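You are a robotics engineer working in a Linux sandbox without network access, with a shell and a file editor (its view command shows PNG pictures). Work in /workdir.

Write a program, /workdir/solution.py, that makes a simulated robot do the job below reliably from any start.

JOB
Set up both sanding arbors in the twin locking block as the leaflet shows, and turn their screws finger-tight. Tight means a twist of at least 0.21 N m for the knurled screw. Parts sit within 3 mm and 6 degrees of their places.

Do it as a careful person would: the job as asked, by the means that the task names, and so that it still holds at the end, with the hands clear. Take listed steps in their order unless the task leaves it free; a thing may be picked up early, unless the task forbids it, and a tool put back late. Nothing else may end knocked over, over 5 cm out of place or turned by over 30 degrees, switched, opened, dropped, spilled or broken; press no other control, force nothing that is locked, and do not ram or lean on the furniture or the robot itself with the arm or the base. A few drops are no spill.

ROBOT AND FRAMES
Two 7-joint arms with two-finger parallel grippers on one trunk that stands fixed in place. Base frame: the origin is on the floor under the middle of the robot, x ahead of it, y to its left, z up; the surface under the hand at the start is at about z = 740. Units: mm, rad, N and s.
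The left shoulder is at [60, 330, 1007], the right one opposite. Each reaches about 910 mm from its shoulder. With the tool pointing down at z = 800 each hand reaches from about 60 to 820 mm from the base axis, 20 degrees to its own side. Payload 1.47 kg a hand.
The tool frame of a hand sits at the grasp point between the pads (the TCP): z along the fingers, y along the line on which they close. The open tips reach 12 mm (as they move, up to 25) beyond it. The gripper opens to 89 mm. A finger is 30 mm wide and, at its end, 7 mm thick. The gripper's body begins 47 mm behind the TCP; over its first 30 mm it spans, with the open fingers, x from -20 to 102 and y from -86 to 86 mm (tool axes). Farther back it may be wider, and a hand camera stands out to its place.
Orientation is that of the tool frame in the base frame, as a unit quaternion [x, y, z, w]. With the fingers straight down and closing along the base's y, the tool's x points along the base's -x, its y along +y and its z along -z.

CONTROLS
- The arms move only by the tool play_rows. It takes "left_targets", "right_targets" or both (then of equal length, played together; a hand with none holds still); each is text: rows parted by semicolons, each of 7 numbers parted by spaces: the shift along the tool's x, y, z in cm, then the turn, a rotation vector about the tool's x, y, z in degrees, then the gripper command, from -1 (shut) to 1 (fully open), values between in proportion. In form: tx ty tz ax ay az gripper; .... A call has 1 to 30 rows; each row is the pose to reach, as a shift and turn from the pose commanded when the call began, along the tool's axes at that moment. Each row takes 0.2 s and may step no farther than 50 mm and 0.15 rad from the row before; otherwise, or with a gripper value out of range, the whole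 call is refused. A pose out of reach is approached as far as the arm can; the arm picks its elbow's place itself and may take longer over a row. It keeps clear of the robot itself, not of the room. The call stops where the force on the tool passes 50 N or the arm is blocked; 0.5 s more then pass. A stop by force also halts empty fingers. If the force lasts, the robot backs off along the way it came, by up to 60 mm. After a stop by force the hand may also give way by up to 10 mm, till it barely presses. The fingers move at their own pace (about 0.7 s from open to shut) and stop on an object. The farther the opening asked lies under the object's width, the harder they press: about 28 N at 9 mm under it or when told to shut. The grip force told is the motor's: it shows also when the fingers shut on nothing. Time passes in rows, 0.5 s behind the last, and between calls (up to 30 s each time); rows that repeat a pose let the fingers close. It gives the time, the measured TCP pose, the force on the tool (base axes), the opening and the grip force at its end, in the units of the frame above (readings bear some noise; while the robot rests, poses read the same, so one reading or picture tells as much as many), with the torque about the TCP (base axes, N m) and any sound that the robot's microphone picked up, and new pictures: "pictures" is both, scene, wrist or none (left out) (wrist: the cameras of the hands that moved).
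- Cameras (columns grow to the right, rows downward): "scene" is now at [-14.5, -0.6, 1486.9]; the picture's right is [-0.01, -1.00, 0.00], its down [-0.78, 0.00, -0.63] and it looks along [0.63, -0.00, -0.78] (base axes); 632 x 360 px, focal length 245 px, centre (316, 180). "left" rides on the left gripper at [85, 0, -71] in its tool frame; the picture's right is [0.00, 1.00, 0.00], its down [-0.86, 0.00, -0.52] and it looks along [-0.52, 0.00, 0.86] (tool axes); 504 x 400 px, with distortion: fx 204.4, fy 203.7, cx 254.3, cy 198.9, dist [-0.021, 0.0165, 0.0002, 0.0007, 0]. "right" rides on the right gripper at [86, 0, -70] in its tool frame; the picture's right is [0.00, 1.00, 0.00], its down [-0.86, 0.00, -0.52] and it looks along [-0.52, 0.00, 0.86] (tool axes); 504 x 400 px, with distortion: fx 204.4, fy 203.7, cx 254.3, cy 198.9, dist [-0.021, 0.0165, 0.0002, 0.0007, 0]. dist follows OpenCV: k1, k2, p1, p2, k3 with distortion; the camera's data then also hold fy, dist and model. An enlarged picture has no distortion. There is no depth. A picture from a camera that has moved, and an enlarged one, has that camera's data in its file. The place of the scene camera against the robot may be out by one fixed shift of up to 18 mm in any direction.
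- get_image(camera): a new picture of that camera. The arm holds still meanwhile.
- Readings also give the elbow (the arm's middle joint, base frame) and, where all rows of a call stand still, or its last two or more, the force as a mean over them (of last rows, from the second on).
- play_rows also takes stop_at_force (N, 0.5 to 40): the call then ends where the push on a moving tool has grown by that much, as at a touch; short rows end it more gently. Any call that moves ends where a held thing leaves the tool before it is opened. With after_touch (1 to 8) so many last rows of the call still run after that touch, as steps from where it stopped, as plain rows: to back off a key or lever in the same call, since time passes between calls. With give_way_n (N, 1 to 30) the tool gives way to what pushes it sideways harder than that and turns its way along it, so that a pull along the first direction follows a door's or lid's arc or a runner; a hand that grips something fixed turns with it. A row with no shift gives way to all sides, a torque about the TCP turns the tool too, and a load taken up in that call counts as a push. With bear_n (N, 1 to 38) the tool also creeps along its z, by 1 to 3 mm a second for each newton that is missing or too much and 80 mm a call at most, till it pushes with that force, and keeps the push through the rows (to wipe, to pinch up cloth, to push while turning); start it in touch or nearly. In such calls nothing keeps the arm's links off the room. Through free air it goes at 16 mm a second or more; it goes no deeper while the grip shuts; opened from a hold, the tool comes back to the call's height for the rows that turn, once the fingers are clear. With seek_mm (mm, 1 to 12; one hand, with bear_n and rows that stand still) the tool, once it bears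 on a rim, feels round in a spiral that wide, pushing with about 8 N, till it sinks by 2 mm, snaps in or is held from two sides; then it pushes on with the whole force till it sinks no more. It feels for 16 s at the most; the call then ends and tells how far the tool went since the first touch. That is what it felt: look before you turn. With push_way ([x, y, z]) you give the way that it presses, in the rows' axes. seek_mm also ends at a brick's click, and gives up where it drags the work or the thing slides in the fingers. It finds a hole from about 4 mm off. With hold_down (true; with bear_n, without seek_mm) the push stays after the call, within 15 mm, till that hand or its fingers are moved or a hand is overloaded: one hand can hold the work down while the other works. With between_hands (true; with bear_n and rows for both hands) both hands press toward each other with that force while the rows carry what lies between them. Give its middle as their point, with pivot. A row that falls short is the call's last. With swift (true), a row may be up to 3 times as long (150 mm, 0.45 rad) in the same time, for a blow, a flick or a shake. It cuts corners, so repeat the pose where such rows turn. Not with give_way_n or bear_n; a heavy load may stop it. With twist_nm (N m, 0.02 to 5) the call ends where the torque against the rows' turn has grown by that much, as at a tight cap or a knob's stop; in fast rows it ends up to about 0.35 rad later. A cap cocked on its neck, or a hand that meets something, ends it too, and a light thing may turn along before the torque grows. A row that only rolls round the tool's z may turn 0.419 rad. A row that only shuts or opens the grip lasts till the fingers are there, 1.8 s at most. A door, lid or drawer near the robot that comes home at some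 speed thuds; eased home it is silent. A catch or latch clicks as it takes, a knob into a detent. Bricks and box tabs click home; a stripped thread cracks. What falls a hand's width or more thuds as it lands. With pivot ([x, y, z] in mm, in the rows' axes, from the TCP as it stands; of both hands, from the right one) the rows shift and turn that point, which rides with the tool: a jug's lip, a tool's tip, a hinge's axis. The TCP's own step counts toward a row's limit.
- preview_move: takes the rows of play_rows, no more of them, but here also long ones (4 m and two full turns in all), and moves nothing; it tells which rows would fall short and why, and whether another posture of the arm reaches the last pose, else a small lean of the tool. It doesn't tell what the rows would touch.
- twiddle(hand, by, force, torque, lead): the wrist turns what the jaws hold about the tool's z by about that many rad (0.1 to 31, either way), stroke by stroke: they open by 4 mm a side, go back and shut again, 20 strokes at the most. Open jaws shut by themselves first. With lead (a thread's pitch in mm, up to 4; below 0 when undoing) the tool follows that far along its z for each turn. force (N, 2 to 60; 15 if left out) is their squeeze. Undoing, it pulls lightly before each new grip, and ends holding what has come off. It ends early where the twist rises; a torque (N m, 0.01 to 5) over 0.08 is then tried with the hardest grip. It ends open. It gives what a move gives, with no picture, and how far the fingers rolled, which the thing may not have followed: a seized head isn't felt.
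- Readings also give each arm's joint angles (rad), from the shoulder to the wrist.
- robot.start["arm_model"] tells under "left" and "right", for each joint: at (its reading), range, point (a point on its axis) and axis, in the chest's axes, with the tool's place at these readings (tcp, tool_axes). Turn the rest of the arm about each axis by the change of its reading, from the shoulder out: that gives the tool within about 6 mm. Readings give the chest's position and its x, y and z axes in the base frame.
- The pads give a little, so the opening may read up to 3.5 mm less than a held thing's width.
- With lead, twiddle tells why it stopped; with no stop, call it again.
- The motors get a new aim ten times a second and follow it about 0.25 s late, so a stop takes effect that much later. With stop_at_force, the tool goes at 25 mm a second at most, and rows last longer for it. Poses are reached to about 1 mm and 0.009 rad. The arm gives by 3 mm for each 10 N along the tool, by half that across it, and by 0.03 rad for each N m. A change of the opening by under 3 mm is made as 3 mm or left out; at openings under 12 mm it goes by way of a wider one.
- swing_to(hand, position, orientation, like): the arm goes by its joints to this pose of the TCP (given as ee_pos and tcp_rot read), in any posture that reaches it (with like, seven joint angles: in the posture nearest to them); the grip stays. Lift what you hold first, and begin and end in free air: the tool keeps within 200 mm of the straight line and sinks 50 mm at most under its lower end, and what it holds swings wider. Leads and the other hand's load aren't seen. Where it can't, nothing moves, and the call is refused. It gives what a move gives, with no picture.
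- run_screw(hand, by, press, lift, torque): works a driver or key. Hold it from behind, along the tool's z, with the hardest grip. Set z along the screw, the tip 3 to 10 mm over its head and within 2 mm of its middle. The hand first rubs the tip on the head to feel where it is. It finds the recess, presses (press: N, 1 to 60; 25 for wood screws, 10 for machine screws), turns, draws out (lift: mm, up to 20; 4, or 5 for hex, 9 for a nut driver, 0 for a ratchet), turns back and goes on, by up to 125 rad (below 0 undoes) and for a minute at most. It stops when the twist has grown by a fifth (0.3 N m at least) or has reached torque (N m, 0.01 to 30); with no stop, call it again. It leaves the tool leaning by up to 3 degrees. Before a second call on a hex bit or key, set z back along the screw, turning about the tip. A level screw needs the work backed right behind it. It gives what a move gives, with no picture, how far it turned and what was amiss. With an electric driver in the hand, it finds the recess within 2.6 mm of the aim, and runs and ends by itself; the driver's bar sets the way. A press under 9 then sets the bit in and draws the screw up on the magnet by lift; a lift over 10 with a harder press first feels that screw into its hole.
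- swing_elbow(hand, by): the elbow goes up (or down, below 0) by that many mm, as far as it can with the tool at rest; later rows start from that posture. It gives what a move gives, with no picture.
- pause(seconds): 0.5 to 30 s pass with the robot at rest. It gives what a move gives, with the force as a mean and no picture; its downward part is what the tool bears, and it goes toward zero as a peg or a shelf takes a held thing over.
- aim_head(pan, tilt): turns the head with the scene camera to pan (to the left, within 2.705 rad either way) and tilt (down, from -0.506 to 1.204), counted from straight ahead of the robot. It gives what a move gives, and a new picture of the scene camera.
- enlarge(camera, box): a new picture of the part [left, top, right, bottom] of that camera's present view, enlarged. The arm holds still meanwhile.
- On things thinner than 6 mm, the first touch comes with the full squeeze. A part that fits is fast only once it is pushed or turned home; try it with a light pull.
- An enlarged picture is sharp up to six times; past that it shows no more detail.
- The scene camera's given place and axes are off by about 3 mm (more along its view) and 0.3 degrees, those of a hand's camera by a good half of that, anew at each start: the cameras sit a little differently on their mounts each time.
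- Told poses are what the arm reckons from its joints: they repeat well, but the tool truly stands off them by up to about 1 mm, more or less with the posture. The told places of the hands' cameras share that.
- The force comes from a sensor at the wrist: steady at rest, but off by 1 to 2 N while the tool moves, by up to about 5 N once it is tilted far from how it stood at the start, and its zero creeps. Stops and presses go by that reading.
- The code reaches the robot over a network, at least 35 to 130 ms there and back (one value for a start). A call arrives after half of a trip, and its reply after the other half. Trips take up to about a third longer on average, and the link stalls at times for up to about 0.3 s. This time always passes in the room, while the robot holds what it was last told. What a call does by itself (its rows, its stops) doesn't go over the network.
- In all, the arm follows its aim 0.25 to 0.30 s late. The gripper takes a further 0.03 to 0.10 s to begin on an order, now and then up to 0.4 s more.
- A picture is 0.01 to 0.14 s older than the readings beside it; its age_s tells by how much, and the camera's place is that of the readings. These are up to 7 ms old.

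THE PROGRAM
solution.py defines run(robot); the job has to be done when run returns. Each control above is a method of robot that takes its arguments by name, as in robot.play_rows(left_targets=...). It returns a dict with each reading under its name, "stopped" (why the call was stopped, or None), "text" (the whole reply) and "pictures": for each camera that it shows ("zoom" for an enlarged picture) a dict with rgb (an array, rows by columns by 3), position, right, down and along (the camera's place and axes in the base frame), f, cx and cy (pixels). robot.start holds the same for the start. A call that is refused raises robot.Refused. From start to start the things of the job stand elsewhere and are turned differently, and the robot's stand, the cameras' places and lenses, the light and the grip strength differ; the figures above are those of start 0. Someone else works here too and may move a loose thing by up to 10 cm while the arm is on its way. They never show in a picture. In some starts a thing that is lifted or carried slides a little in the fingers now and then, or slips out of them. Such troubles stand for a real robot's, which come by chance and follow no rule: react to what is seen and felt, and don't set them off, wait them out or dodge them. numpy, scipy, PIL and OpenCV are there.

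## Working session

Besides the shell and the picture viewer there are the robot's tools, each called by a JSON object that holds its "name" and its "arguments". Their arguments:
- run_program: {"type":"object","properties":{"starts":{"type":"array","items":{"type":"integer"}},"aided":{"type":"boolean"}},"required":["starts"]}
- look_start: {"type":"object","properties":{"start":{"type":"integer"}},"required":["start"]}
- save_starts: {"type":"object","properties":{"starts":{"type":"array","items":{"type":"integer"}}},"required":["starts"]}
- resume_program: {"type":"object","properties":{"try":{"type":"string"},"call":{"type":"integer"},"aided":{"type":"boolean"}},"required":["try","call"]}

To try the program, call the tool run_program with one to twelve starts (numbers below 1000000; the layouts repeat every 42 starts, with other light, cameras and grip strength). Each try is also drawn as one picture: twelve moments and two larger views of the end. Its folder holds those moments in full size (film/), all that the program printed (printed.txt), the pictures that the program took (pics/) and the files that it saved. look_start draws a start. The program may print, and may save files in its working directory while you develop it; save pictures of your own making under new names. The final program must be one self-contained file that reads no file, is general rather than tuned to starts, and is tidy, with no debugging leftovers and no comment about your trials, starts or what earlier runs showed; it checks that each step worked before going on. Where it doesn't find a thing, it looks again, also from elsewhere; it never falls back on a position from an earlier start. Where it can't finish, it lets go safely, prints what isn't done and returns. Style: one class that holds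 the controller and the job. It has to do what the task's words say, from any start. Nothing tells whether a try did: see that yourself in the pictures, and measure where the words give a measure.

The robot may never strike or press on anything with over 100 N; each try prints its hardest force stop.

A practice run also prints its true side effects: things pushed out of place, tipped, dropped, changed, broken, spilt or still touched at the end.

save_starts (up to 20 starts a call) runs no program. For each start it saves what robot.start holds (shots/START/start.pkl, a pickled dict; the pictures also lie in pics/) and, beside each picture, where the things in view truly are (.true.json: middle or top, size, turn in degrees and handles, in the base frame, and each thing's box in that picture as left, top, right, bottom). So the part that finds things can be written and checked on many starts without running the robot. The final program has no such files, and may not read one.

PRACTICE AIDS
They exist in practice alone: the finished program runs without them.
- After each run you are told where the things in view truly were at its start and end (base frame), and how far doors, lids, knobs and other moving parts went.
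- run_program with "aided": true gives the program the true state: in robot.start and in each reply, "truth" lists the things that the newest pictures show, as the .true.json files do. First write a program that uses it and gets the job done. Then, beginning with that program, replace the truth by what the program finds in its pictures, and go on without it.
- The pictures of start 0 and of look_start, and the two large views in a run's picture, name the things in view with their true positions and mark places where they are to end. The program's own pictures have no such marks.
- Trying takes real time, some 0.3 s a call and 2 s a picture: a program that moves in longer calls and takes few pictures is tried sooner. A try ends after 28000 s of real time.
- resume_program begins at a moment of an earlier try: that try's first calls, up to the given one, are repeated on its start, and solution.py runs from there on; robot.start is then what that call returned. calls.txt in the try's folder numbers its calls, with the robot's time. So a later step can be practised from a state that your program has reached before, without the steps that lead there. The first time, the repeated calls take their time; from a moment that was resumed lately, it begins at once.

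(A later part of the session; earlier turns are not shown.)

{"name": "run_program", "arguments": {"starts": [145,146,147,148,149,150,152,153,154,155,183,168]}}

```text
start 145: the program ran to its end; ended at 1219 s after 595 calls; force stops 0; side effects: none; picture: runs/039_start145/film.png
truly, at the start (base frame, mm): long arbor middle [502.0, 301.0, 835.0], turned -99.0 degrees; black distance ring middle [505.0, -41.0, 747.0], turned 120.0 degrees; guide bearing middle [436.0, 148.0, 746.0], turned 79.0 degrees; silver distance ring middle [506.0, -149.0, 744.0], turned 94.0 degrees; red sanding drum middle [416.0, -292.0, 750.0], turned 92.0 degrees; cup washer middle [506.0, 80.0, 745.0], turned 96.0 degrees; long arbor middle [590.0, 286.0, 835.0], turned -74.0 degrees; silver distance ring middle [444.0, 27.0, 744.0], turned 77.0 degrees; blue sanding drum middle [432.0, -126.0, 750.0], turned 114.0 degrees; silver distance ring middle [431.0, -44.0, 744.0], turned 85.0 degrees; green polishing drum middle [527.0, -267.0, 749.0], turned 69.0 degrees; cup washer middle [514.0, 19.0, 745.0], turned 88.0 degrees; knurled screw middle [665.0, -273.0, 764.0], turned 113.0 degrees; knurled screw middle [689.0, -329.0, 764.0], turned 113.0 degrees; arbor stand middle [546.0, 294.0, 780.0], turned -99.0 degrees
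truly, at the end (base frame, mm): long arbor middle [598.0, -83.0, 843.0], turned -92.0 degrees; black distance ring middle [598.0, 49.0, 877.0], turned 143.0 degrees; guide bearing middle [598.0, 48.0, 891.0], turned 70.0 degrees; silver distance ring middle [598.0, -83.0, 874.0], turned 89.0 degrees; red sanding drum middle [598.0, 49.0, 916.0], turned 65.0 degrees; cup washer middle [598.0, 49.0, 930.0], turned 92.0 degrees; long arbor middle [598.0, 49.0, 843.0], turned -92.0 degrees; silver distance ring middle [598.0, 49.0, 901.0], turned 78.0 degrees; blue sanding drum middle [598.0, -83.0, 889.0], turned 98.0 degrees; silver distance ring middle [598.0, -83.0, 903.0], turned 56.0 degrees; green polishing drum middle [598.0, -83.0, 916.0], turned 66.0 degrees; cup washer middle [598.0, -84.0, 930.0], turned 60.0 degrees; knurled screw middle [598.0, 49.0, 934.0], turned 97.0 degrees; knurled screw middle [598.0, -83.0, 934.0], turned -7.0 degrees; brown mailer left inner wall middle [348.0, -524.0, 741.0], turned to 0.0 degrees (shut 90.0, open 0.0); left sprung finger middle [537.0, 620.0, 849.0], turned to -0.0 degrees (shut 0.0, open 16.0)
truly, parts that move: left sprung finger turns from 0 (shut) to 16 (open) degrees: -0 at the start, -0 to -0 on the way, -0 at the end; brown mailer left inner wall turns from 90 (shut) to 0 (open) degrees: 0 at the start, 0 to 0 on the way, 0 at the end; brown mailer left wall top turns from 90 (shut) to 0 (open) degrees: 0 at the start, 0 to 0 on the way, 0 at the end; brown mailer left lid wing turns from 90 (shut) to 0 (open) degrees: 0 at the start, 0 to 0 on the way, 0 at the end

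start 146: the program ran to its end; ended at 1171 s after 571 calls; force stops 0; side effects: none; picture: runs/039_start146/film.png
truly, at the start (base frame, mm): long arbor middle [576.0, 296.0, 835.0], turned -97.0 degrees; black distance ring middle [504.0, -77.0, 747.0], turned 118.0 degrees; guide bearing middle [529.0, 177.0, 746.0], turned 126.0 degrees; silver distance ring middle [521.0, -193.0, 744.0], turned 83.0 degrees; red sanding drum middle [432.0, -288.0, 750.0], turned 101.0 degrees; cup washer middle [499.0, 76.0, 745.0], turned 112.0 degrees; long arbor middle [666.0, 285.0, 835.0], turned -72.0 degrees; silver distance ring middle [413.0, 108.0, 744.0], turned 102.0 degrees; blue sanding drum middle [436.0, -160.0, 750.0], turned 90.0 degrees; silver distance ring middle [437.0, -24.0, 744.0], turned 84.0 degrees; green polishing drum middle [525.0, -261.0, 749.0], turned 84.0 degrees; cup washer middle [509.0, -12.0, 745.0], turned 83.0 degrees; knurled screw middle [634.0, -197.0, 764.0], turned 79.0 degrees; knurled screw middle [622.0, -256.0, 764.0], turned 79.0 degrees; arbor stand middle [621.0, 291.0, 780.0], turned -97.0 degrees; scrap tray middle [518.0, 473.0, 755.0], turned -90.0 degrees
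truly, at the end (base frame, mm): long arbor middle [598.0, -82.0, 843.0], turned -92.0 degrees; black distance ring middle [598.0, 49.0, 877.0], turned 131.0 degrees; guide bearing middle [598.0, 48.0, 891.0], turned 97.0 degrees; silver distance ring middle [598.0, -82.0, 874.0], turned 136.0 degrees; red sanding drum middle [598.0, 49.0, 916.0], turned 112.0 degrees; cup washer middle [598.0, 49.0, 930.0], turned 97.0 degrees; long arbor middle [598.0, 49.0, 843.0], turned -92.0 degrees; silver distance ring middle [598.0, 49.0, 901.0], turned 99.0 degrees; blue sanding drum middle [598.0, -82.0, 889.0], turned 64.0 degrees; silver distance ring middle [598.0, -82.0, 903.0], turned 56.0 degrees; green polishing drum middle [598.0, -83.0, 916.0], turned 82.0 degrees; cup washer middle [598.0, -82.0, 930.0], turned 66.0 degrees; knurled screw middle [598.0, 49.0, 934.0], turned 1.0 degrees; knurled screw middle [598.0, -82.0, 934.0], turned -51.0 degrees; brown mailer left inner wall middle [348.0, -524.0, 741.0], turned to 0.0 degrees (shut 90.0, open 0.0); left sprung finger middle [537.0, 620.0, 849.0], turned to -0.0 degrees (shut 0.0, open 16.0)
truly, parts that move: left sprung finger turns from 0 (shut) to 16 (open) degrees: -0 at the start, -0 to -0 on the way, -0 at the end; brown mailer left inner wall turns from 90 (shut) to 0 (open) degrees: 0 at the start, 0 to 0 on the way, 0 at the end; brown mailer left wall top turns from 90 (shut) to 0 (open) degrees: 0 at the start, 0 to 0 on the way, 0 at the end

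start 147: the program ran to its end; ended at 1245 s after 602 calls; force stops 0; side effects: none; picture: runs/039_start147/film.png
truly, at the start (base frame, mm): long arbor middle [521.0, 305.0, 835.0], turned -109.0 degrees; black distance ring middle [486.0, -66.0, 747.0], turned 86.0 degrees; guide bearing middle [449.0, 144.0, 746.0], turned 85.0 degrees; silver distance ring middle [508.0, -123.0, 744.0], turned 84.0 degrees; red sanding drum middle [416.0, -335.0, 750.0], turned 88.0 degrees; cup washer middle [541.0, 155.0, 745.0], turned 128.0 degrees; long arbor middle [606.0, 276.0, 835.0], turned -84.0 degrees; silver distance ring middle [446.0, 42.0, 744.0], turned 74.0 degrees; blue sanding drum middle [426.0, -184.0, 750.0], turned 82.0 degrees; silver distance ring middle [413.0, -43.0, 744.0], turned 98.0 degrees; green polishing drum middle [520.0, -224.0, 749.0], turned 58.0 degrees; cup washer middle [507.0, 28.0, 745.0], turned 99.0 degrees; knurled screw middle [623.0, -233.0, 764.0], turned 100.0 degrees; knurled screw middle [634.0, -292.0, 764.0], turned 100.0 degrees; arbor stand middle [563.0, 290.0, 780.0], turned -109.0 degrees; scrap tray middle [518.0, 473.0, 755.0], turned -90.0 degrees
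truly, at the end (base frame, mm): long arbor middle [598.0, -84.0, 843.0], turned -92.0 degrees; black distance ring middle [598.0, 49.0, 877.0], turned 118.0 degrees; guide bearing middle [598.0, 48.0, 891.0], turned 79.0 degrees; silver distance ring middle [598.0, -83.0, 874.0], turned 68.0 degrees; red sanding drum middle [598.0, 49.0, 916.0], turned 105.0 degrees; cup washer middle [598.0, 49.0, 930.0], turned 36.0 degrees; long arbor middle [598.0, 49.0, 843.0], turned -92.0 degrees; silver distance ring middle [597.0, 48.0, 901.0], turned 75.0 degrees; blue sanding drum middle [598.0, -84.0, 889.0], turned 71.0 degrees; silver distance ring middle [598.0, -83.0, 903.0], turned 67.0 degrees; green polishing drum middle [598.0, -83.0, 916.0], turned 39.0 degrees; cup washer middle [598.0, -84.0, 930.0], turned 75.0 degrees; knurled screw middle [598.0, 49.0, 934.0], turned 39.0 degrees; knurled screw middle [598.0, -84.0, 934.0], turned -27.0 degrees; brown mailer left inner wall middle [348.0, -524.0, 741.0], turned to 0.0 degrees (shut 90.0, open 0.0); left sprung finger middle [537.0, 620.0, 849.0], turned to -0.0 degrees (shut 0.0, open 16.0)
truly, parts that move: left sprung finger turns from 0 (shut) to 16 (open) degrees: -0 at the start, -0 to -0 on the way, -0 at the end; brown mailer left inner wall turns from 90 (shut) to 0 (open) degrees: 0 at the start, 0 to 0 on the way, 0 at the end; brown mailer left wall top turns from 90 (shut) to 0 (open) degrees: 0 at the start, 0 to 0 on the way, 0 at the end

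start 148: the program ran to its end; ended at 1188 s after 577 calls; force stops 0; side effects: none; picture: runs/039_start148/film.png
truly, at the start (base frame, mm): long arbor middle [563.0, 260.0, 835.0], turned -73.0 degrees; black distance ring middle [514.0, -87.0, 747.0], turned 93.0 degrees; guide bearing middle [461.0, 200.0, 746.0], turned 72.0 degrees; silver distance ring middle [446.0, -117.0, 744.0], turned 80.0 degrees; red sanding drum middle [453.0, -318.0, 750.0], turned 87.0 degrees; cup washer middle [475.0, 125.0, 745.0], turned 64.0 degrees; long arbor middle [650.0, 286.0, 835.0], turned -48.0 degrees; silver distance ring middle [504.0, -9.0, 744.0], turned 100.0 degrees; blue sanding drum middle [425.0, -206.0, 750.0], turned 100.0 degrees; silver distance ring middle [412.0, 23.0, 744.0], turned 100.0 degrees; green polishing drum middle [540.0, -319.0, 749.0], turned 89.0 degrees; cup washer middle [485.0, 50.0, 745.0], turned 93.0 degrees; knurled screw middle [611.0, -200.0, 764.0], turned 92.0 degrees; knurled screw middle [613.0, -260.0, 764.0], turned 92.0 degrees; arbor stand middle [606.0, 273.0, 780.0], turned -73.0 degrees; scrap tray middle [518.0, 473.0, 755.0], turned -90.0 degrees
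truly, at the end (base frame, mm): long arbor middle [598.0, -84.0, 843.0], turned -92.0 degrees; black distance ring middle [598.0, 49.0, 877.0], turned 92.0 degrees; guide bearing middle [598.0, 49.0, 891.0], turned 69.0 degrees; silver distance ring middle [598.0, -83.0, 874.0], turned 68.0 degrees; red sanding drum middle [598.0, 49.0, 916.0], turned 85.0 degrees; cup washer middle [598.0, 49.0, 930.0], turned 41.0 degrees; long arbor middle [598.0, 49.0, 843.0], turned -92.0 degrees; silver distance ring middle [598.0, -83.0, 903.0], turned 74.0 degrees; blue sanding drum middle [598.0, -84.0, 889.0], turned 95.0 degrees; silver distance ring middle [598.0, 49.0, 901.0], turned 101.0 degrees; green polishing drum middle [598.0, -84.0, 917.0], turned 94.0 degrees; cup washer middle [598.0, -83.0, 930.0], turned 55.0 degrees; knurled screw middle [598.0, 49.0, 934.0], turned 21.0 degrees; knurled screw middle [598.0, -84.0, 934.0], turned -37.0 degrees; brown mailer left inner wall middle [348.0, -524.0, 741.0], turned to 0.0 degrees (shut 90.0, open 0.0); left sprung finger middle [537.0, 620.0, 849.0], turned to -0.0 degrees (shut 0.0, open 16.0)
truly, parts that move: left sprung finger turns from 0 (shut) to 16 (open) degrees: -0 at the start, -0 to -0 on the way, -0 at the end; brown mailer left inner wall turns from 90 (shut) to 0 (open) degrees: 0 at the start, 0 to 0 on the way, 0 at the end; brown mailer left wall top turns from 90 (shut) to 0 (open) degrees: 0 at the start, 0 to 0 on the way, 0 at the end

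start 149: the program ran to its end; ended at 1199 s after 576 calls; force stops 0; side effects: none; picture: runs/039_start149/film.png
truly, at the start (base frame, mm): long arbor middle [470.0, 224.0, 835.0], turned -69.0 degrees; black distance ring middle [500.0, -43.0, 747.0], turned 109.0 degrees; guide bearing middle [433.0, 126.0, 746.0], turned 105.0 degrees; silver distance ring middle [509.0, -114.0, 744.0], turned 83.0 degrees; red sanding drum middle [423.0, -338.0, 750.0], turned 93.0 degrees; cup washer middle [509.0, 89.0, 745.0], turned 104.0 degrees; long arbor middle [554.0, 257.0, 835.0], turned -44.0 degrees; silver distance ring middle [411.0, 25.0, 744.0], turned 109.0 degrees; blue sanding drum middle [438.0, -158.0, 750.0], turned 83.0 degrees; silver distance ring middle [429.0, -45.0, 744.0], turned 60.0 degrees; green polishing drum middle [549.0, -233.0, 749.0], turned 63.0 degrees; cup washer middle [505.0, 32.0, 745.0], turned 87.0 degrees; knurled screw middle [655.0, -232.0, 764.0], turned 101.0 degrees; knurled screw middle [667.0, -291.0, 764.0], turned 101.0 degrees; arbor stand middle [512.0, 241.0, 780.0], turned -69.0 degrees; scrap tray middle [518.0, 473.0, 755.0], turned -90.0 degrees
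truly, at the end (base frame, mm): long arbor middle [598.0, -82.0, 843.0], turned -92.0 degrees; black distance ring middle [598.0, 49.0, 877.0], turned 111.0 degrees; guide bearing middle [598.0, 48.0, 891.0], turned 56.0 degrees; silver distance ring middle [598.0, -82.0, 874.0], turned 63.0 degrees; red sanding drum middle [598.0, 48.0, 916.0], turned 111.0 degrees; cup washer middle [598.0, 48.0, 930.0], turned 96.0 degrees; long arbor middle [598.0, 48.0, 843.0], turned -92.0 degrees; silver distance ring middle [598.0, 49.0, 901.0], turned 111.0 degrees; blue sanding drum middle [598.0, -82.0, 889.0], turned 68.0 degrees; silver distance ring middle [598.0, -82.0, 903.0], turned 33.0 degrees; green polishing drum middle [598.0, -83.0, 916.0], turned 57.0 degrees; cup washer middle [598.0, -82.0, 930.0], turned 63.0 degrees; knurled screw middle [598.0, 48.0, 934.0], turned 1.0 degrees; knurled screw middle [598.0, -82.0, 934.0], turned 20.0 degrees; brown mailer left inner wall middle [348.0, -524.0, 741.0], turned to 0.0 degrees (shut 90.0, open 0.0); left sprung finger middle [537.0, 620.0, 849.0], turned to -0.0 degrees (shut 0.0, open 16.0)
truly, parts that move: left sprung finger turns from 0 (shut) to 16 (open) degrees: -0 at the start, -0 to -0 on the way, -0 at the end; brown mailer left inner wall turns from 90 (shut) to 0 (open) degrees: 0 at the start, 0 to 0 on the way, 0 at the end; brown mailer left wall top turns from 90 (shut) to 0 (open) degrees: 0 at the start, 0 to 0 on the way, 0 at the end

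start 150: the program ran to its end; ended at 1296 s after 645 calls; force stops 0; side effects: none; picture: runs/039_start150/film.png
truly, at the start (base frame, mm): long arbor middle [543.0, 228.0, 835.0], turned -87.0 degrees; black distance ring middle [488.0, -56.0, 747.0], turned 72.0 degrees; guide bearing middle [426.0, 131.0, 746.0], turned 101.0 degrees; silver distance ring middle [530.0, -174.0, 744.0], turned 60.0 degrees; red sanding drum middle [446.0, -285.0, 750.0], turned 76.0 degrees; cup washer middle [516.0, 130.0, 745.0], turned 126.0 degrees; long arbor middle [633.0, 232.0, 835.0], turned -62.0 degrees; silver distance ring middle [456.0, 40.0, 744.0], turned 87.0 degrees; blue sanding drum middle [433.0, -152.0, 750.0], turned 77.0 degrees; silver distance ring middle [425.0, -61.0, 744.0], turned 100.0 degrees; green polishing drum middle [546.0, -305.0, 749.0], turned 108.0 degrees; cup washer middle [511.0, 44.0, 745.0], turned 81.0 degrees; knurled screw middle [664.0, -266.0, 764.0], turned 67.0 degrees; knurled screw middle [641.0, -321.0, 764.0], turned 67.0 degrees; arbor stand middle [588.0, 230.0, 780.0], turned -87.0 degrees; screw stand middle [652.0, -293.0, 753.0], turned -113.0 degrees
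truly, at the end (base frame, mm): long arbor middle [598.0, -83.0, 843.0], turned -92.0 degrees; black distance ring middle [598.0, 49.0, 877.0], turned 69.0 degrees; guide bearing middle [598.0, 49.0, 891.0], turned 101.0 degrees; silver distance ring middle [598.0, -83.0, 874.0], turned 47.0 degrees; red sanding drum middle [598.0, 49.0, 916.0], turned 82.0 degrees; cup washer middle [598.0, 49.0, 930.0], turned 10.0 degrees; long arbor middle [598.0, 49.0, 843.0], turned -92.0 degrees; silver distance ring middle [598.0, 49.0, 901.0], turned 97.0 degrees; blue sanding drum middle [598.0, -83.0, 889.0], turned 60.0 degrees; silver distance ring middle [598.0, -83.0, 903.0], turned 69.0 degrees; green polishing drum middle [597.0, -83.0, 916.0], turned 107.0 degrees; cup washer middle [597.0, -83.0, 930.0], turned 31.0 degrees; knurled screw middle [598.0, 49.0, 934.0], turned 56.0 degrees; knurled screw middle [598.0, -83.0, 934.0], turned -63.0 degrees; brown mailer left inner wall middle [348.0, -524.0, 741.0], turned to 0.0 degrees (shut 90.0, open 0.0); left sprung finger middle [537.0, 620.0, 849.0], turned to -0.0 degrees (shut 0.0, open 16.0)
truly, parts that move: left sprung finger turns from 0 (shut) to 16 (open) degrees: -0 at the start, -0 to -0 on the way, -0 at the end; brown mailer left inner wall turns from 90 (shut) to 0 (open) degrees: 0 at the start, 0 to 0 on the way, 0 at the end; brown mailer left wall top turns from 90 (shut) to 0 (open) degrees: 0 at the start, 0 to 0 on the way, 0 at the end; brown mailer left lid wing turns from 90 (shut) to 0 (open) degrees: 0 at the start, 0 to 0 on the way, 0 at the end

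start 152: the program ran to its end; ended at 1162 s after 574 calls; force stops 0; side effects: none; picture: runs/039_start152/film.png
truly, at the start (base frame, mm): long arbor middle [579.0, 290.0, 835.0], turned -95.0 degrees; black distance ring middle [491.0, -47.0, 747.0], turned 86.0 degrees; guide bearing middle [459.0, 166.0, 746.0], turned 65.0 degrees; silver distance ring middle [516.0, -136.0, 744.0], turned 88.0 degrees; red sanding drum middle [442.0, -298.0, 750.0], turned 95.0 degrees; cup washer middle [511.0, 73.0, 745.0], turned 75.0 degrees; long arbor middle [668.0, 282.0, 835.0], turned -70.0 degrees; silver distance ring middle [428.0, 72.0, 744.0], turned 110.0 degrees; blue sanding drum middle [439.0, -130.0, 750.0], turned 93.0 degrees; silver distance ring middle [423.0, -19.0, 744.0], turned 106.0 degrees; green polishing drum middle [533.0, -221.0, 749.0], turned 72.0 degrees; cup washer middle [493.0, 11.0, 745.0], turned 98.0 degrees; knurled screw middle [627.0, -243.0, 764.0], turned 100.0 degrees; knurled screw middle [638.0, -302.0, 764.0], turned 100.0 degrees; arbor stand middle [623.0, 286.0, 780.0], turned -95.0 degrees; scrap tray middle [518.0, 473.0, 755.0], turned -90.0 degrees
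truly, at the end (base frame, mm): long arbor middle [598.0, -83.0, 843.0], turned -92.0 degrees; black distance ring middle [598.0, 48.0, 877.0], turned 147.0 degrees; guide bearing middle [598.0, 48.0, 891.0], turned 55.0 degrees; silver distance ring middle [598.0, -83.0, 874.0], turned 77.0 degrees; red sanding drum middle [598.0, 48.0, 916.0], turned 106.0 degrees; cup washer middle [598.0, 48.0, 930.0], turned 59.0 degrees; long arbor middle [598.0, 48.0, 843.0], turned -92.0 degrees; silver distance ring middle [598.0, 48.0, 901.0], turned 109.0 degrees; blue sanding drum middle [598.0, -83.0, 889.0], turned 72.0 degrees; silver distance ring middle [597.0, -83.0, 903.0], turned 69.0 degrees; green polishing drum middle [598.0, -83.0, 916.0], turned 58.0 degrees; cup washer middle [597.0, -83.0, 930.0], turned 54.0 degrees; knurled screw middle [598.0, 48.0, 934.0], turned 36.0 degrees; knurled screw middle [598.0, -83.0, 934.0], turned -26.0 degrees; brown mailer left inner wall middle [348.0, -524.0, 741.0], turned to 0.0 degrees (shut 90.0, open 0.0); left sprung finger middle [537.0, 620.0, 849.0], turned to -0.0 degrees (shut 0.0, open 16.0)
truly, parts that move: left sprung finger turns from 0 (shut) to 16 (open) degrees: -0 at the start, -0 to -0 on the way, -0 at the end; brown mailer left inner wall turns from 90 (shut) to 0 (open) degrees: 0 at the start, 0 to 0 on the way, 0 at the end; brown mailer left wall top turns from 90 (shut) to 0 (open) degrees: 0 at the start, 0 to 0 on the way, 0 at the end; brown mailer left lid wing turns from 90 (shut) to 0 (open) degrees: 0 at the start, 0 to 0 on the way, 0 at the end

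start 153: the program ran to its end; ended at 529 s after 326 calls; force stops 0; side effects: none; picture: runs/039_start153/film.png
truly, at the start (base frame, mm): long arbor middle [514.0, 224.0, 835.0], turned -56.0 degrees; black distance ring middle [513.0, -87.0, 747.0], turned 90.0 degrees; guide bearing middle [413.0, 117.0, 746.0], turned 90.0 degrees; silver distance ring middle [517.0, -183.0, 744.0], turned 77.0 degrees; red sanding drum middle [439.0, -326.0, 750.0], turned 77.0 degrees; cup washer middle [478.0, 109.0, 745.0], turned 73.0 degrees; long arbor middle [588.0, 275.0, 835.0], turned -31.0 degrees; silver distance ring middle [410.0, 50.0, 744.0], turned 89.0 degrees; blue sanding drum middle [436.0, -131.0, 750.0], turned 102.0 degrees; silver distance ring middle [409.0, -49.0, 744.0], turned 74.0 degrees; green polishing drum middle [556.0, -255.0, 749.0], turned 99.0 degrees; cup washer middle [493.0, 40.0, 745.0], turned 109.0 degrees; knurled screw middle [656.0, -275.0, 764.0], turned 73.0 degrees; knurled screw middle [638.0, -332.0, 764.0], turned 73.0 degrees; arbor stand middle [551.0, 250.0, 780.0], turned -56.0 degrees
truly, at the end (base frame, mm): long arbor middle [598.0, -83.0, 843.0], turned -91.0 degrees; black distance ring middle [598.0, 48.0, 877.0], turned 94.0 degrees; guide bearing middle [598.0, 49.0, 891.0], turned 43.0 degrees; silver distance ring middle [599.0, -84.0, 874.0], turned 69.0 degrees; red sanding drum middle [439.0, -326.0, 750.0], turned 77.0 degrees; cup washer middle [478.0, 109.0, 745.0], turned 73.0 degrees; long arbor middle [598.0, 48.0, 843.0], turned -89.0 degrees; silver distance ring middle [410.0, 50.0, 744.0], turned 89.0 degrees; blue sanding drum middle [466.0, -43.0, 768.0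], turned -140.0 degrees; silver distance ring middle [409.0, -49.0, 744.0], turned 74.0 degrees; green polishing drum middle [556.0, -255.0, 749.0], turned 99.0 degrees; cup washer middle [493.0, 44.0, 745.0], turned 111.0 degrees; knurled screw middle [656.0, -275.0, 764.0], turned 73.0 degrees; knurled screw middle [638.0, -332.0, 764.0], turned 73.0 degrees; brown mailer left inner wall middle [348.0, -524.0, 741.0], turned to 0.0 degrees (shut 90.0, open 0.0); left sprung finger middle [537.0, 620.0, 849.0], turned to -0.0 degrees (shut 0.0, open 16.0)
truly, parts that move: left sprung finger turns from 0 (shut) to 16 (open) degrees: -0 at the start, -0 to -0 on the way, -0 at the end; brown mailer left inner wall turns from 90 (shut) to 0 (open) degrees: 0 at the start, 0 to 0 on the way, 0 at the end; brown mailer left wall top turns from 90 (shut) to 0 (open) degrees: 0 at the start, 0 to 0 on the way, 0 at the end
Stopped: no blue drum is to be seen. Not done: blue drum on B, silver ring on A, red drum on A, silver ring on B, green drum on B, washer on A, washer on B, screw on A, screw on B

start 154: the program ran to its end; ended at 1182 s after 590 calls; force stops 0; side effects: none; picture: runs/039_start154/film.png
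truly, at the start (base frame, mm): long arbor middle [573.0, 298.0, 835.0], turned -102.0 degrees; black distance ring middle [498.0, -50.0, 747.0], turned 102.0 degrees; guide bearing middle [470.0, 177.0, 746.0], turned 86.0 degrees; silver distance ring middle [447.0, -137.0, 744.0], turned 112.0 degrees; red sanding drum middle [448.0, -310.0, 750.0], turned 84.0 degrees; cup washer middle [491.0, 109.0, 745.0], turned 84.0 degrees; long arbor middle [661.0, 279.0, 835.0], turned -77.0 degrees; silver distance ring middle [441.0, 34.0, 744.0], turned 80.0 degrees; blue sanding drum middle [417.0, -206.0, 750.0], turned 91.0 degrees; silver distance ring middle [436.0, -69.0, 744.0], turned 70.0 degrees; green polishing drum middle [533.0, -254.0, 749.0], turned 83.0 degrees; cup washer middle [503.0, 42.0, 745.0], turned 79.0 degrees; knurled screw middle [609.0, -248.0, 764.0], turned 97.0 degrees; knurled screw middle [616.0, -308.0, 764.0], turned 97.0 degrees; screw stand middle [612.0, -278.0, 753.0], turned -83.0 degrees; arbor leaflet middle [787.0, -17.0, 953.0], turned -90.0 degrees
truly, at the end (base frame, mm): long arbor middle [598.0, -83.0, 843.0], turned -92.0 degrees; black distance ring middle [598.0, 50.0, 877.0], turned 119.0 degrees; guide bearing middle [598.0, 50.0, 891.0], turned 24.0 degrees; silver distance ring middle [598.0, -83.0, 874.0], turned -176.0 degrees; red sanding drum middle [598.0, 50.0, 916.0], turned 68.0 degrees; cup washer middle [598.0, 49.0, 930.0], turned 72.0 degrees; long arbor middle [598.0, 49.0, 843.0], turned -91.0 degrees; silver distance ring middle [598.0, 50.0, 901.0], turned 83.0 degrees; blue sanding drum middle [598.0, -84.0, 889.0], turned 84.0 degrees; silver distance ring middle [598.0, -84.0, 903.0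], turned 43.0 degrees; green polishing drum middle [598.0, -83.0, 916.0], turned 41.0 degrees; cup washer middle [598.0, -83.0, 930.0], turned 59.0 degrees; knurled screw middle [598.0, 49.0, 934.0], turned 32.0 degrees; knurled screw middle [598.0, -83.0, 934.0], turned -22.0 degrees; brown mailer left inner wall middle [348.0, -524.0, 741.0], turned to 0.0 degrees (shut 90.0, open 0.0); left sprung finger middle [537.0, 620.0, 849.0], turned to -0.0 degrees (shut 0.0, open 16.0)
truly, parts that move: left sprung finger turns from 0 (shut) to 16 (open) degrees: -0 at the start, -0 to -0 on the way, -0 at the end; brown mailer left inner wall turns from 90 (shut) to 0 (open) degrees: 0 at the start, 0 to 0 on the way, 0 at the end; brown mailer left wall top turns from 90 (shut) to 0 (open) degrees: 0 at the start, 0 to 0 on the way, 0 at the end; brown mailer left lid wing turns from 90 (shut) to 0 (open) degrees: 0 at the start, 0 to 0 on the way, 0 at the end

start 155: the program ran to its end; ended at 1294 s after 678 calls; force stops 0; side effects: none; picture: runs/039_start155/film.png
truly, at the start (base frame, mm): long arbor middle [553.0, 269.0, 835.0], turned -63.0 degrees; black distance ring middle [517.0, -60.0, 747.0], turned 91.0 degrees; guide bearing middle [452.0, 159.0, 746.0], turned 88.0 degrees; silver distance ring middle [494.0, -113.0, 744.0], turned 94.0 degrees; red sanding drum middle [447.0, -303.0, 750.0], turned 80.0 degrees; cup washer middle [643.0, 156.0, 745.0], turned 100.0 degrees; long arbor middle [633.0, 310.0, 835.0], turned -38.0 degrees; silver distance ring middle [418.0, 14.0, 744.0], turned 98.0 degrees; blue sanding drum middle [448.0, -212.0, 750.0], turned 82.0 degrees; silver distance ring middle [415.0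, -72.0, 744.0], turned 85.0 degrees; green polishing drum middle [537.0, -314.0, 749.0], turned 72.0 degrees; cup washer middle [494.0, 53.0, 745.0], turned 99.0 degrees; knurled screw middle [623.0, -270.0, 764.0], turned 81.0 degrees; knurled screw middle [614.0, -329.0, 764.0], turned 81.0 degrees; arbor stand middle [593.0, 290.0, 780.0], turned -63.0 degrees; arbor leaflet middle [787.0, -17.0, 953.0], turned -90.0 degrees
truly, at the end (base frame, mm): long arbor middle [598.0, -84.0, 843.0], turned -92.0 degrees; black distance ring middle [598.0, 49.0, 877.0], turned 95.0 degrees; guide bearing middle [598.0, 48.0, 891.0], turned 91.0 degrees; silver distance ring middle [598.0, -84.0, 874.0], turned 81.0 degrees; red sanding drum middle [598.0, 48.0, 916.0], turned 92.0 degrees; cup washer middle [598.0, 48.0, 930.0], turned 62.0 degrees; long arbor middle [598.0, 48.0, 843.0], turned -92.0 degrees; silver distance ring middle [598.0, 49.0, 901.0], turned 84.0 degrees; blue sanding drum middle [598.0, -84.0, 889.0], turned 58.0 degrees; silver distance ring middle [598.0, -83.0, 903.0], turned 61.0 degrees; green polishing drum middle [598.0, -83.0, 916.0], turned 58.0 degrees; cup washer middle [598.0, -84.0, 930.0], turned 64.0 degrees; knurled screw middle [598.0, 48.0, 934.0], turned -4.0 degrees; knurled screw middle [598.0, -84.0, 934.0], turned -30.0 degrees; brown mailer left inner wall middle [348.0, -524.0, 741.0], turned to 0.0 degrees (shut 90.0, open 0.0); left sprung finger middle [537.0, 620.0, 849.0], turned to -0.0 degrees (shut 0.0, open 16.0)
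truly, parts that move: left sprung finger turns from 0 (shut) to 16 (open) degrees: -0 at the start, -0 to -0 on the way, -0 at the end; brown mailer left inner wall turns from 90 (shut) to 0 (open) degrees: 0 at the start, 0 to 0 on the way, 0 at the end; brown mailer left wall top turns from 90 (shut) to 0 (open) degrees: 0 at the start, 0 to 0 on the way, 0 at the end; brown mailer left lid wing turns from 90 (shut) to 0 (open) degrees: 0 at the start, 0 to 0 on the way, 0 at the end

start 183: the program ran to its end; ended at 1330 s after 669 calls; force stops 0; side effects: none; picture: runs/039_start183/film.png
truly, at the start (base frame, mm): long arbor middle [540.0, 241.0, 835.0], turned -95.0 degrees; black distance ring middle [517.0, -38.0, 747.0], turned 91.0 degrees; guide bearing middle [409.0, 142.0, 746.0], turned 91.0 degrees; silver distance ring middle [504.0, -111.0, 744.0], turned 86.0 degrees; red sanding drum middle [432.0, -305.0, 750.0], turned 81.0 degrees; cup washer middle [545.0, 145.0, 745.0], turned 93.0 degrees; long arbor middle [630.0, 233.0, 835.0], turned -70.0 degrees; silver distance ring middle [482.0, 99.0, 744.0], turned 122.0 degrees; blue sanding drum middle [425.0, -185.0, 750.0], turned 72.0 degrees; silver distance ring middle [417.0, -19.0, 744.0], turned 109.0 degrees; green polishing drum middle [532.0, -301.0, 749.0], turned 58.0 degrees; cup washer middle [507.0, 32.0, 745.0], turned 104.0 degrees; knurled screw middle [631.0, -249.0, 764.0], turned 121.0 degrees; knurled screw middle [662.0, -300.0, 764.0], turned 121.0 degrees; arbor stand middle [585.0, 237.0, 780.0], turned -95.0 degrees; scrap tray middle [518.0, 473.0, 755.0], turned -90.0 degrees
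truly, at the end (base frame, mm): long arbor middle [598.0, -83.0, 843.0], turned -92.0 degrees; black distance ring middle [598.0, 49.0, 877.0], turned 103.0 degrees; guide bearing middle [598.0, 49.0, 891.0], turned 90.0 degrees; silver distance ring middle [598.0, -83.0, 874.0], turned 69.0 degrees; red sanding drum middle [598.0, 49.0, 916.0], turned 94.0 degrees; cup washer middle [598.0, 49.0, 930.0], turned -15.0 degrees; long arbor middle [598.0, 49.0, 843.0], turned -92.0 degrees; silver distance ring middle [598.0, 49.0, 901.0], turned 116.0 degrees; blue sanding drum middle [598.0, -83.0, 889.0], turned 65.0 degrees; silver distance ring middle [598.0, -83.0, 903.0], turned 95.0 degrees; green polishing drum middle [598.0, -83.0, 916.0], turned 32.0 degrees; cup washer middle [598.0, -84.0, 930.0], turned 86.0 degrees; knurled screw middle [598.0, 49.0, 934.0], turned 36.0 degrees; knurled screw middle [598.0, -83.0, 934.0], turned 27.0 degrees; brown mailer left inner wall middle [348.0, -524.0, 741.0], turned to 0.0 degrees (shut 90.0, open 0.0); left sprung finger middle [537.0, 620.0, 849.0], turned to -0.0 degrees (shut 0.0, open 16.0)
truly, parts that move: left sprung finger turns from 0 (shut) to 16 (open) degrees: -0 at the start, -0 to -0 on the way, -0 at the end; brown mailer left inner wall turns from 90 (shut) to 0 (open) degrees: 0 at the start, 0 to 0 on the way, 0 at the end; brown mailer left wall top turns from 90 (shut) to 0 (open) degrees: 0 at the start, 0 to 0 on the way, 0 at the end

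start 168: the program ran to its end; ended at 1164 s after 598 calls; force stops 0; side effects: none; picture: runs/039_start168/film.png
truly, at the start (base frame, mm): long arbor middle [568.0, 266.0, 835.0], turned -66.0 degrees; black distance ring middle [509.0, -66.0, 747.0], turned 103.0 degrees; guide bearing middle [426.0, 178.0, 746.0], turned 125.0 degrees; silver distance ring middle [481.0, -137.0, 744.0], turned 115.0 degrees; red sanding drum middle [441.0, -310.0, 750.0], turned 104.0 degrees; cup washer middle [549.0, 155.0, 745.0], turned 97.0 degrees; long arbor middle [651.0, 303.0, 835.0], turned -41.0 degrees; silver distance ring middle [467.0, 23.0, 744.0], turned 81.0 degrees; blue sanding drum middle [434.0, -206.0, 750.0], turned 88.0 degrees; silver distance ring middle [425.0, -71.0, 744.0], turned 105.0 degrees; green polishing drum middle [528.0, -260.0, 749.0], turned 85.0 degrees; cup washer middle [500.0, 94.0, 745.0], turned 95.0 degrees; knurled screw middle [644.0, -221.0, 764.0], turned 67.0 degrees; knurled screw middle [620.0, -277.0, 764.0], turned 67.0 degrees; arbor stand middle [610.0, 285.0, 780.0], turned -66.0 degrees; arbor leaflet middle [787.0, -17.0, 953.0], turned -90.0 degrees
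truly, at the end (base frame, mm): long arbor middle [598.0, -84.0, 843.0], turned -92.0 degrees; black distance ring middle [598.0, 49.0, 877.0], turned 101.0 degrees; guide bearing middle [598.0, 49.0, 891.0], turned 116.0 degrees; silver distance ring middle [598.0, -84.0, 874.0], turned 107.0 degrees; red sanding drum middle [598.0, 49.0, 916.0], turned 123.0 degrees; cup washer middle [598.0, 49.0, 930.0], turned -2.0 degrees; long arbor middle [598.0, 49.0, 843.0], turned -92.0 degrees; silver distance ring middle [598.0, 49.0, 901.0], turned 87.0 degrees; blue sanding drum middle [598.0, -83.0, 889.0], turned 83.0 degrees; silver distance ring middle [598.0, -83.0, 903.0], turned 79.0 degrees; green polishing drum middle [598.0, -83.0, 916.0], turned 96.0 degrees; cup washer middle [598.0, -84.0, 930.0], turned 69.0 degrees; knurled screw middle [598.0, 49.0, 934.0], turned -11.0 degrees; knurled screw middle [598.0, -84.0, 934.0], turned -60.0 degrees; left sprung finger middle [537.0, 620.0, 849.0], turned to -0.0 degrees (shut 0.0, open 16.0); brown mailer left inner wall middle [348.0, -524.0, 741.0], turned to 0.0 degrees (shut 90.0, open 0.0)
truly, parts that move: left sprung finger turns from 0 (shut) to 16 (open) degrees: -0 at the start, -0 to -0 on the way, -0 at the end; brown mailer left inner wall turns from 90 (shut) to 0 (open) degrees: 0 at the start, 0 to 0 on the way, 0 at the end; brown mailer left wall top turns from 90 (shut) to 0 (open) degrees: 0 at the start, 0 to 0 on the way, 0 at the end
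```

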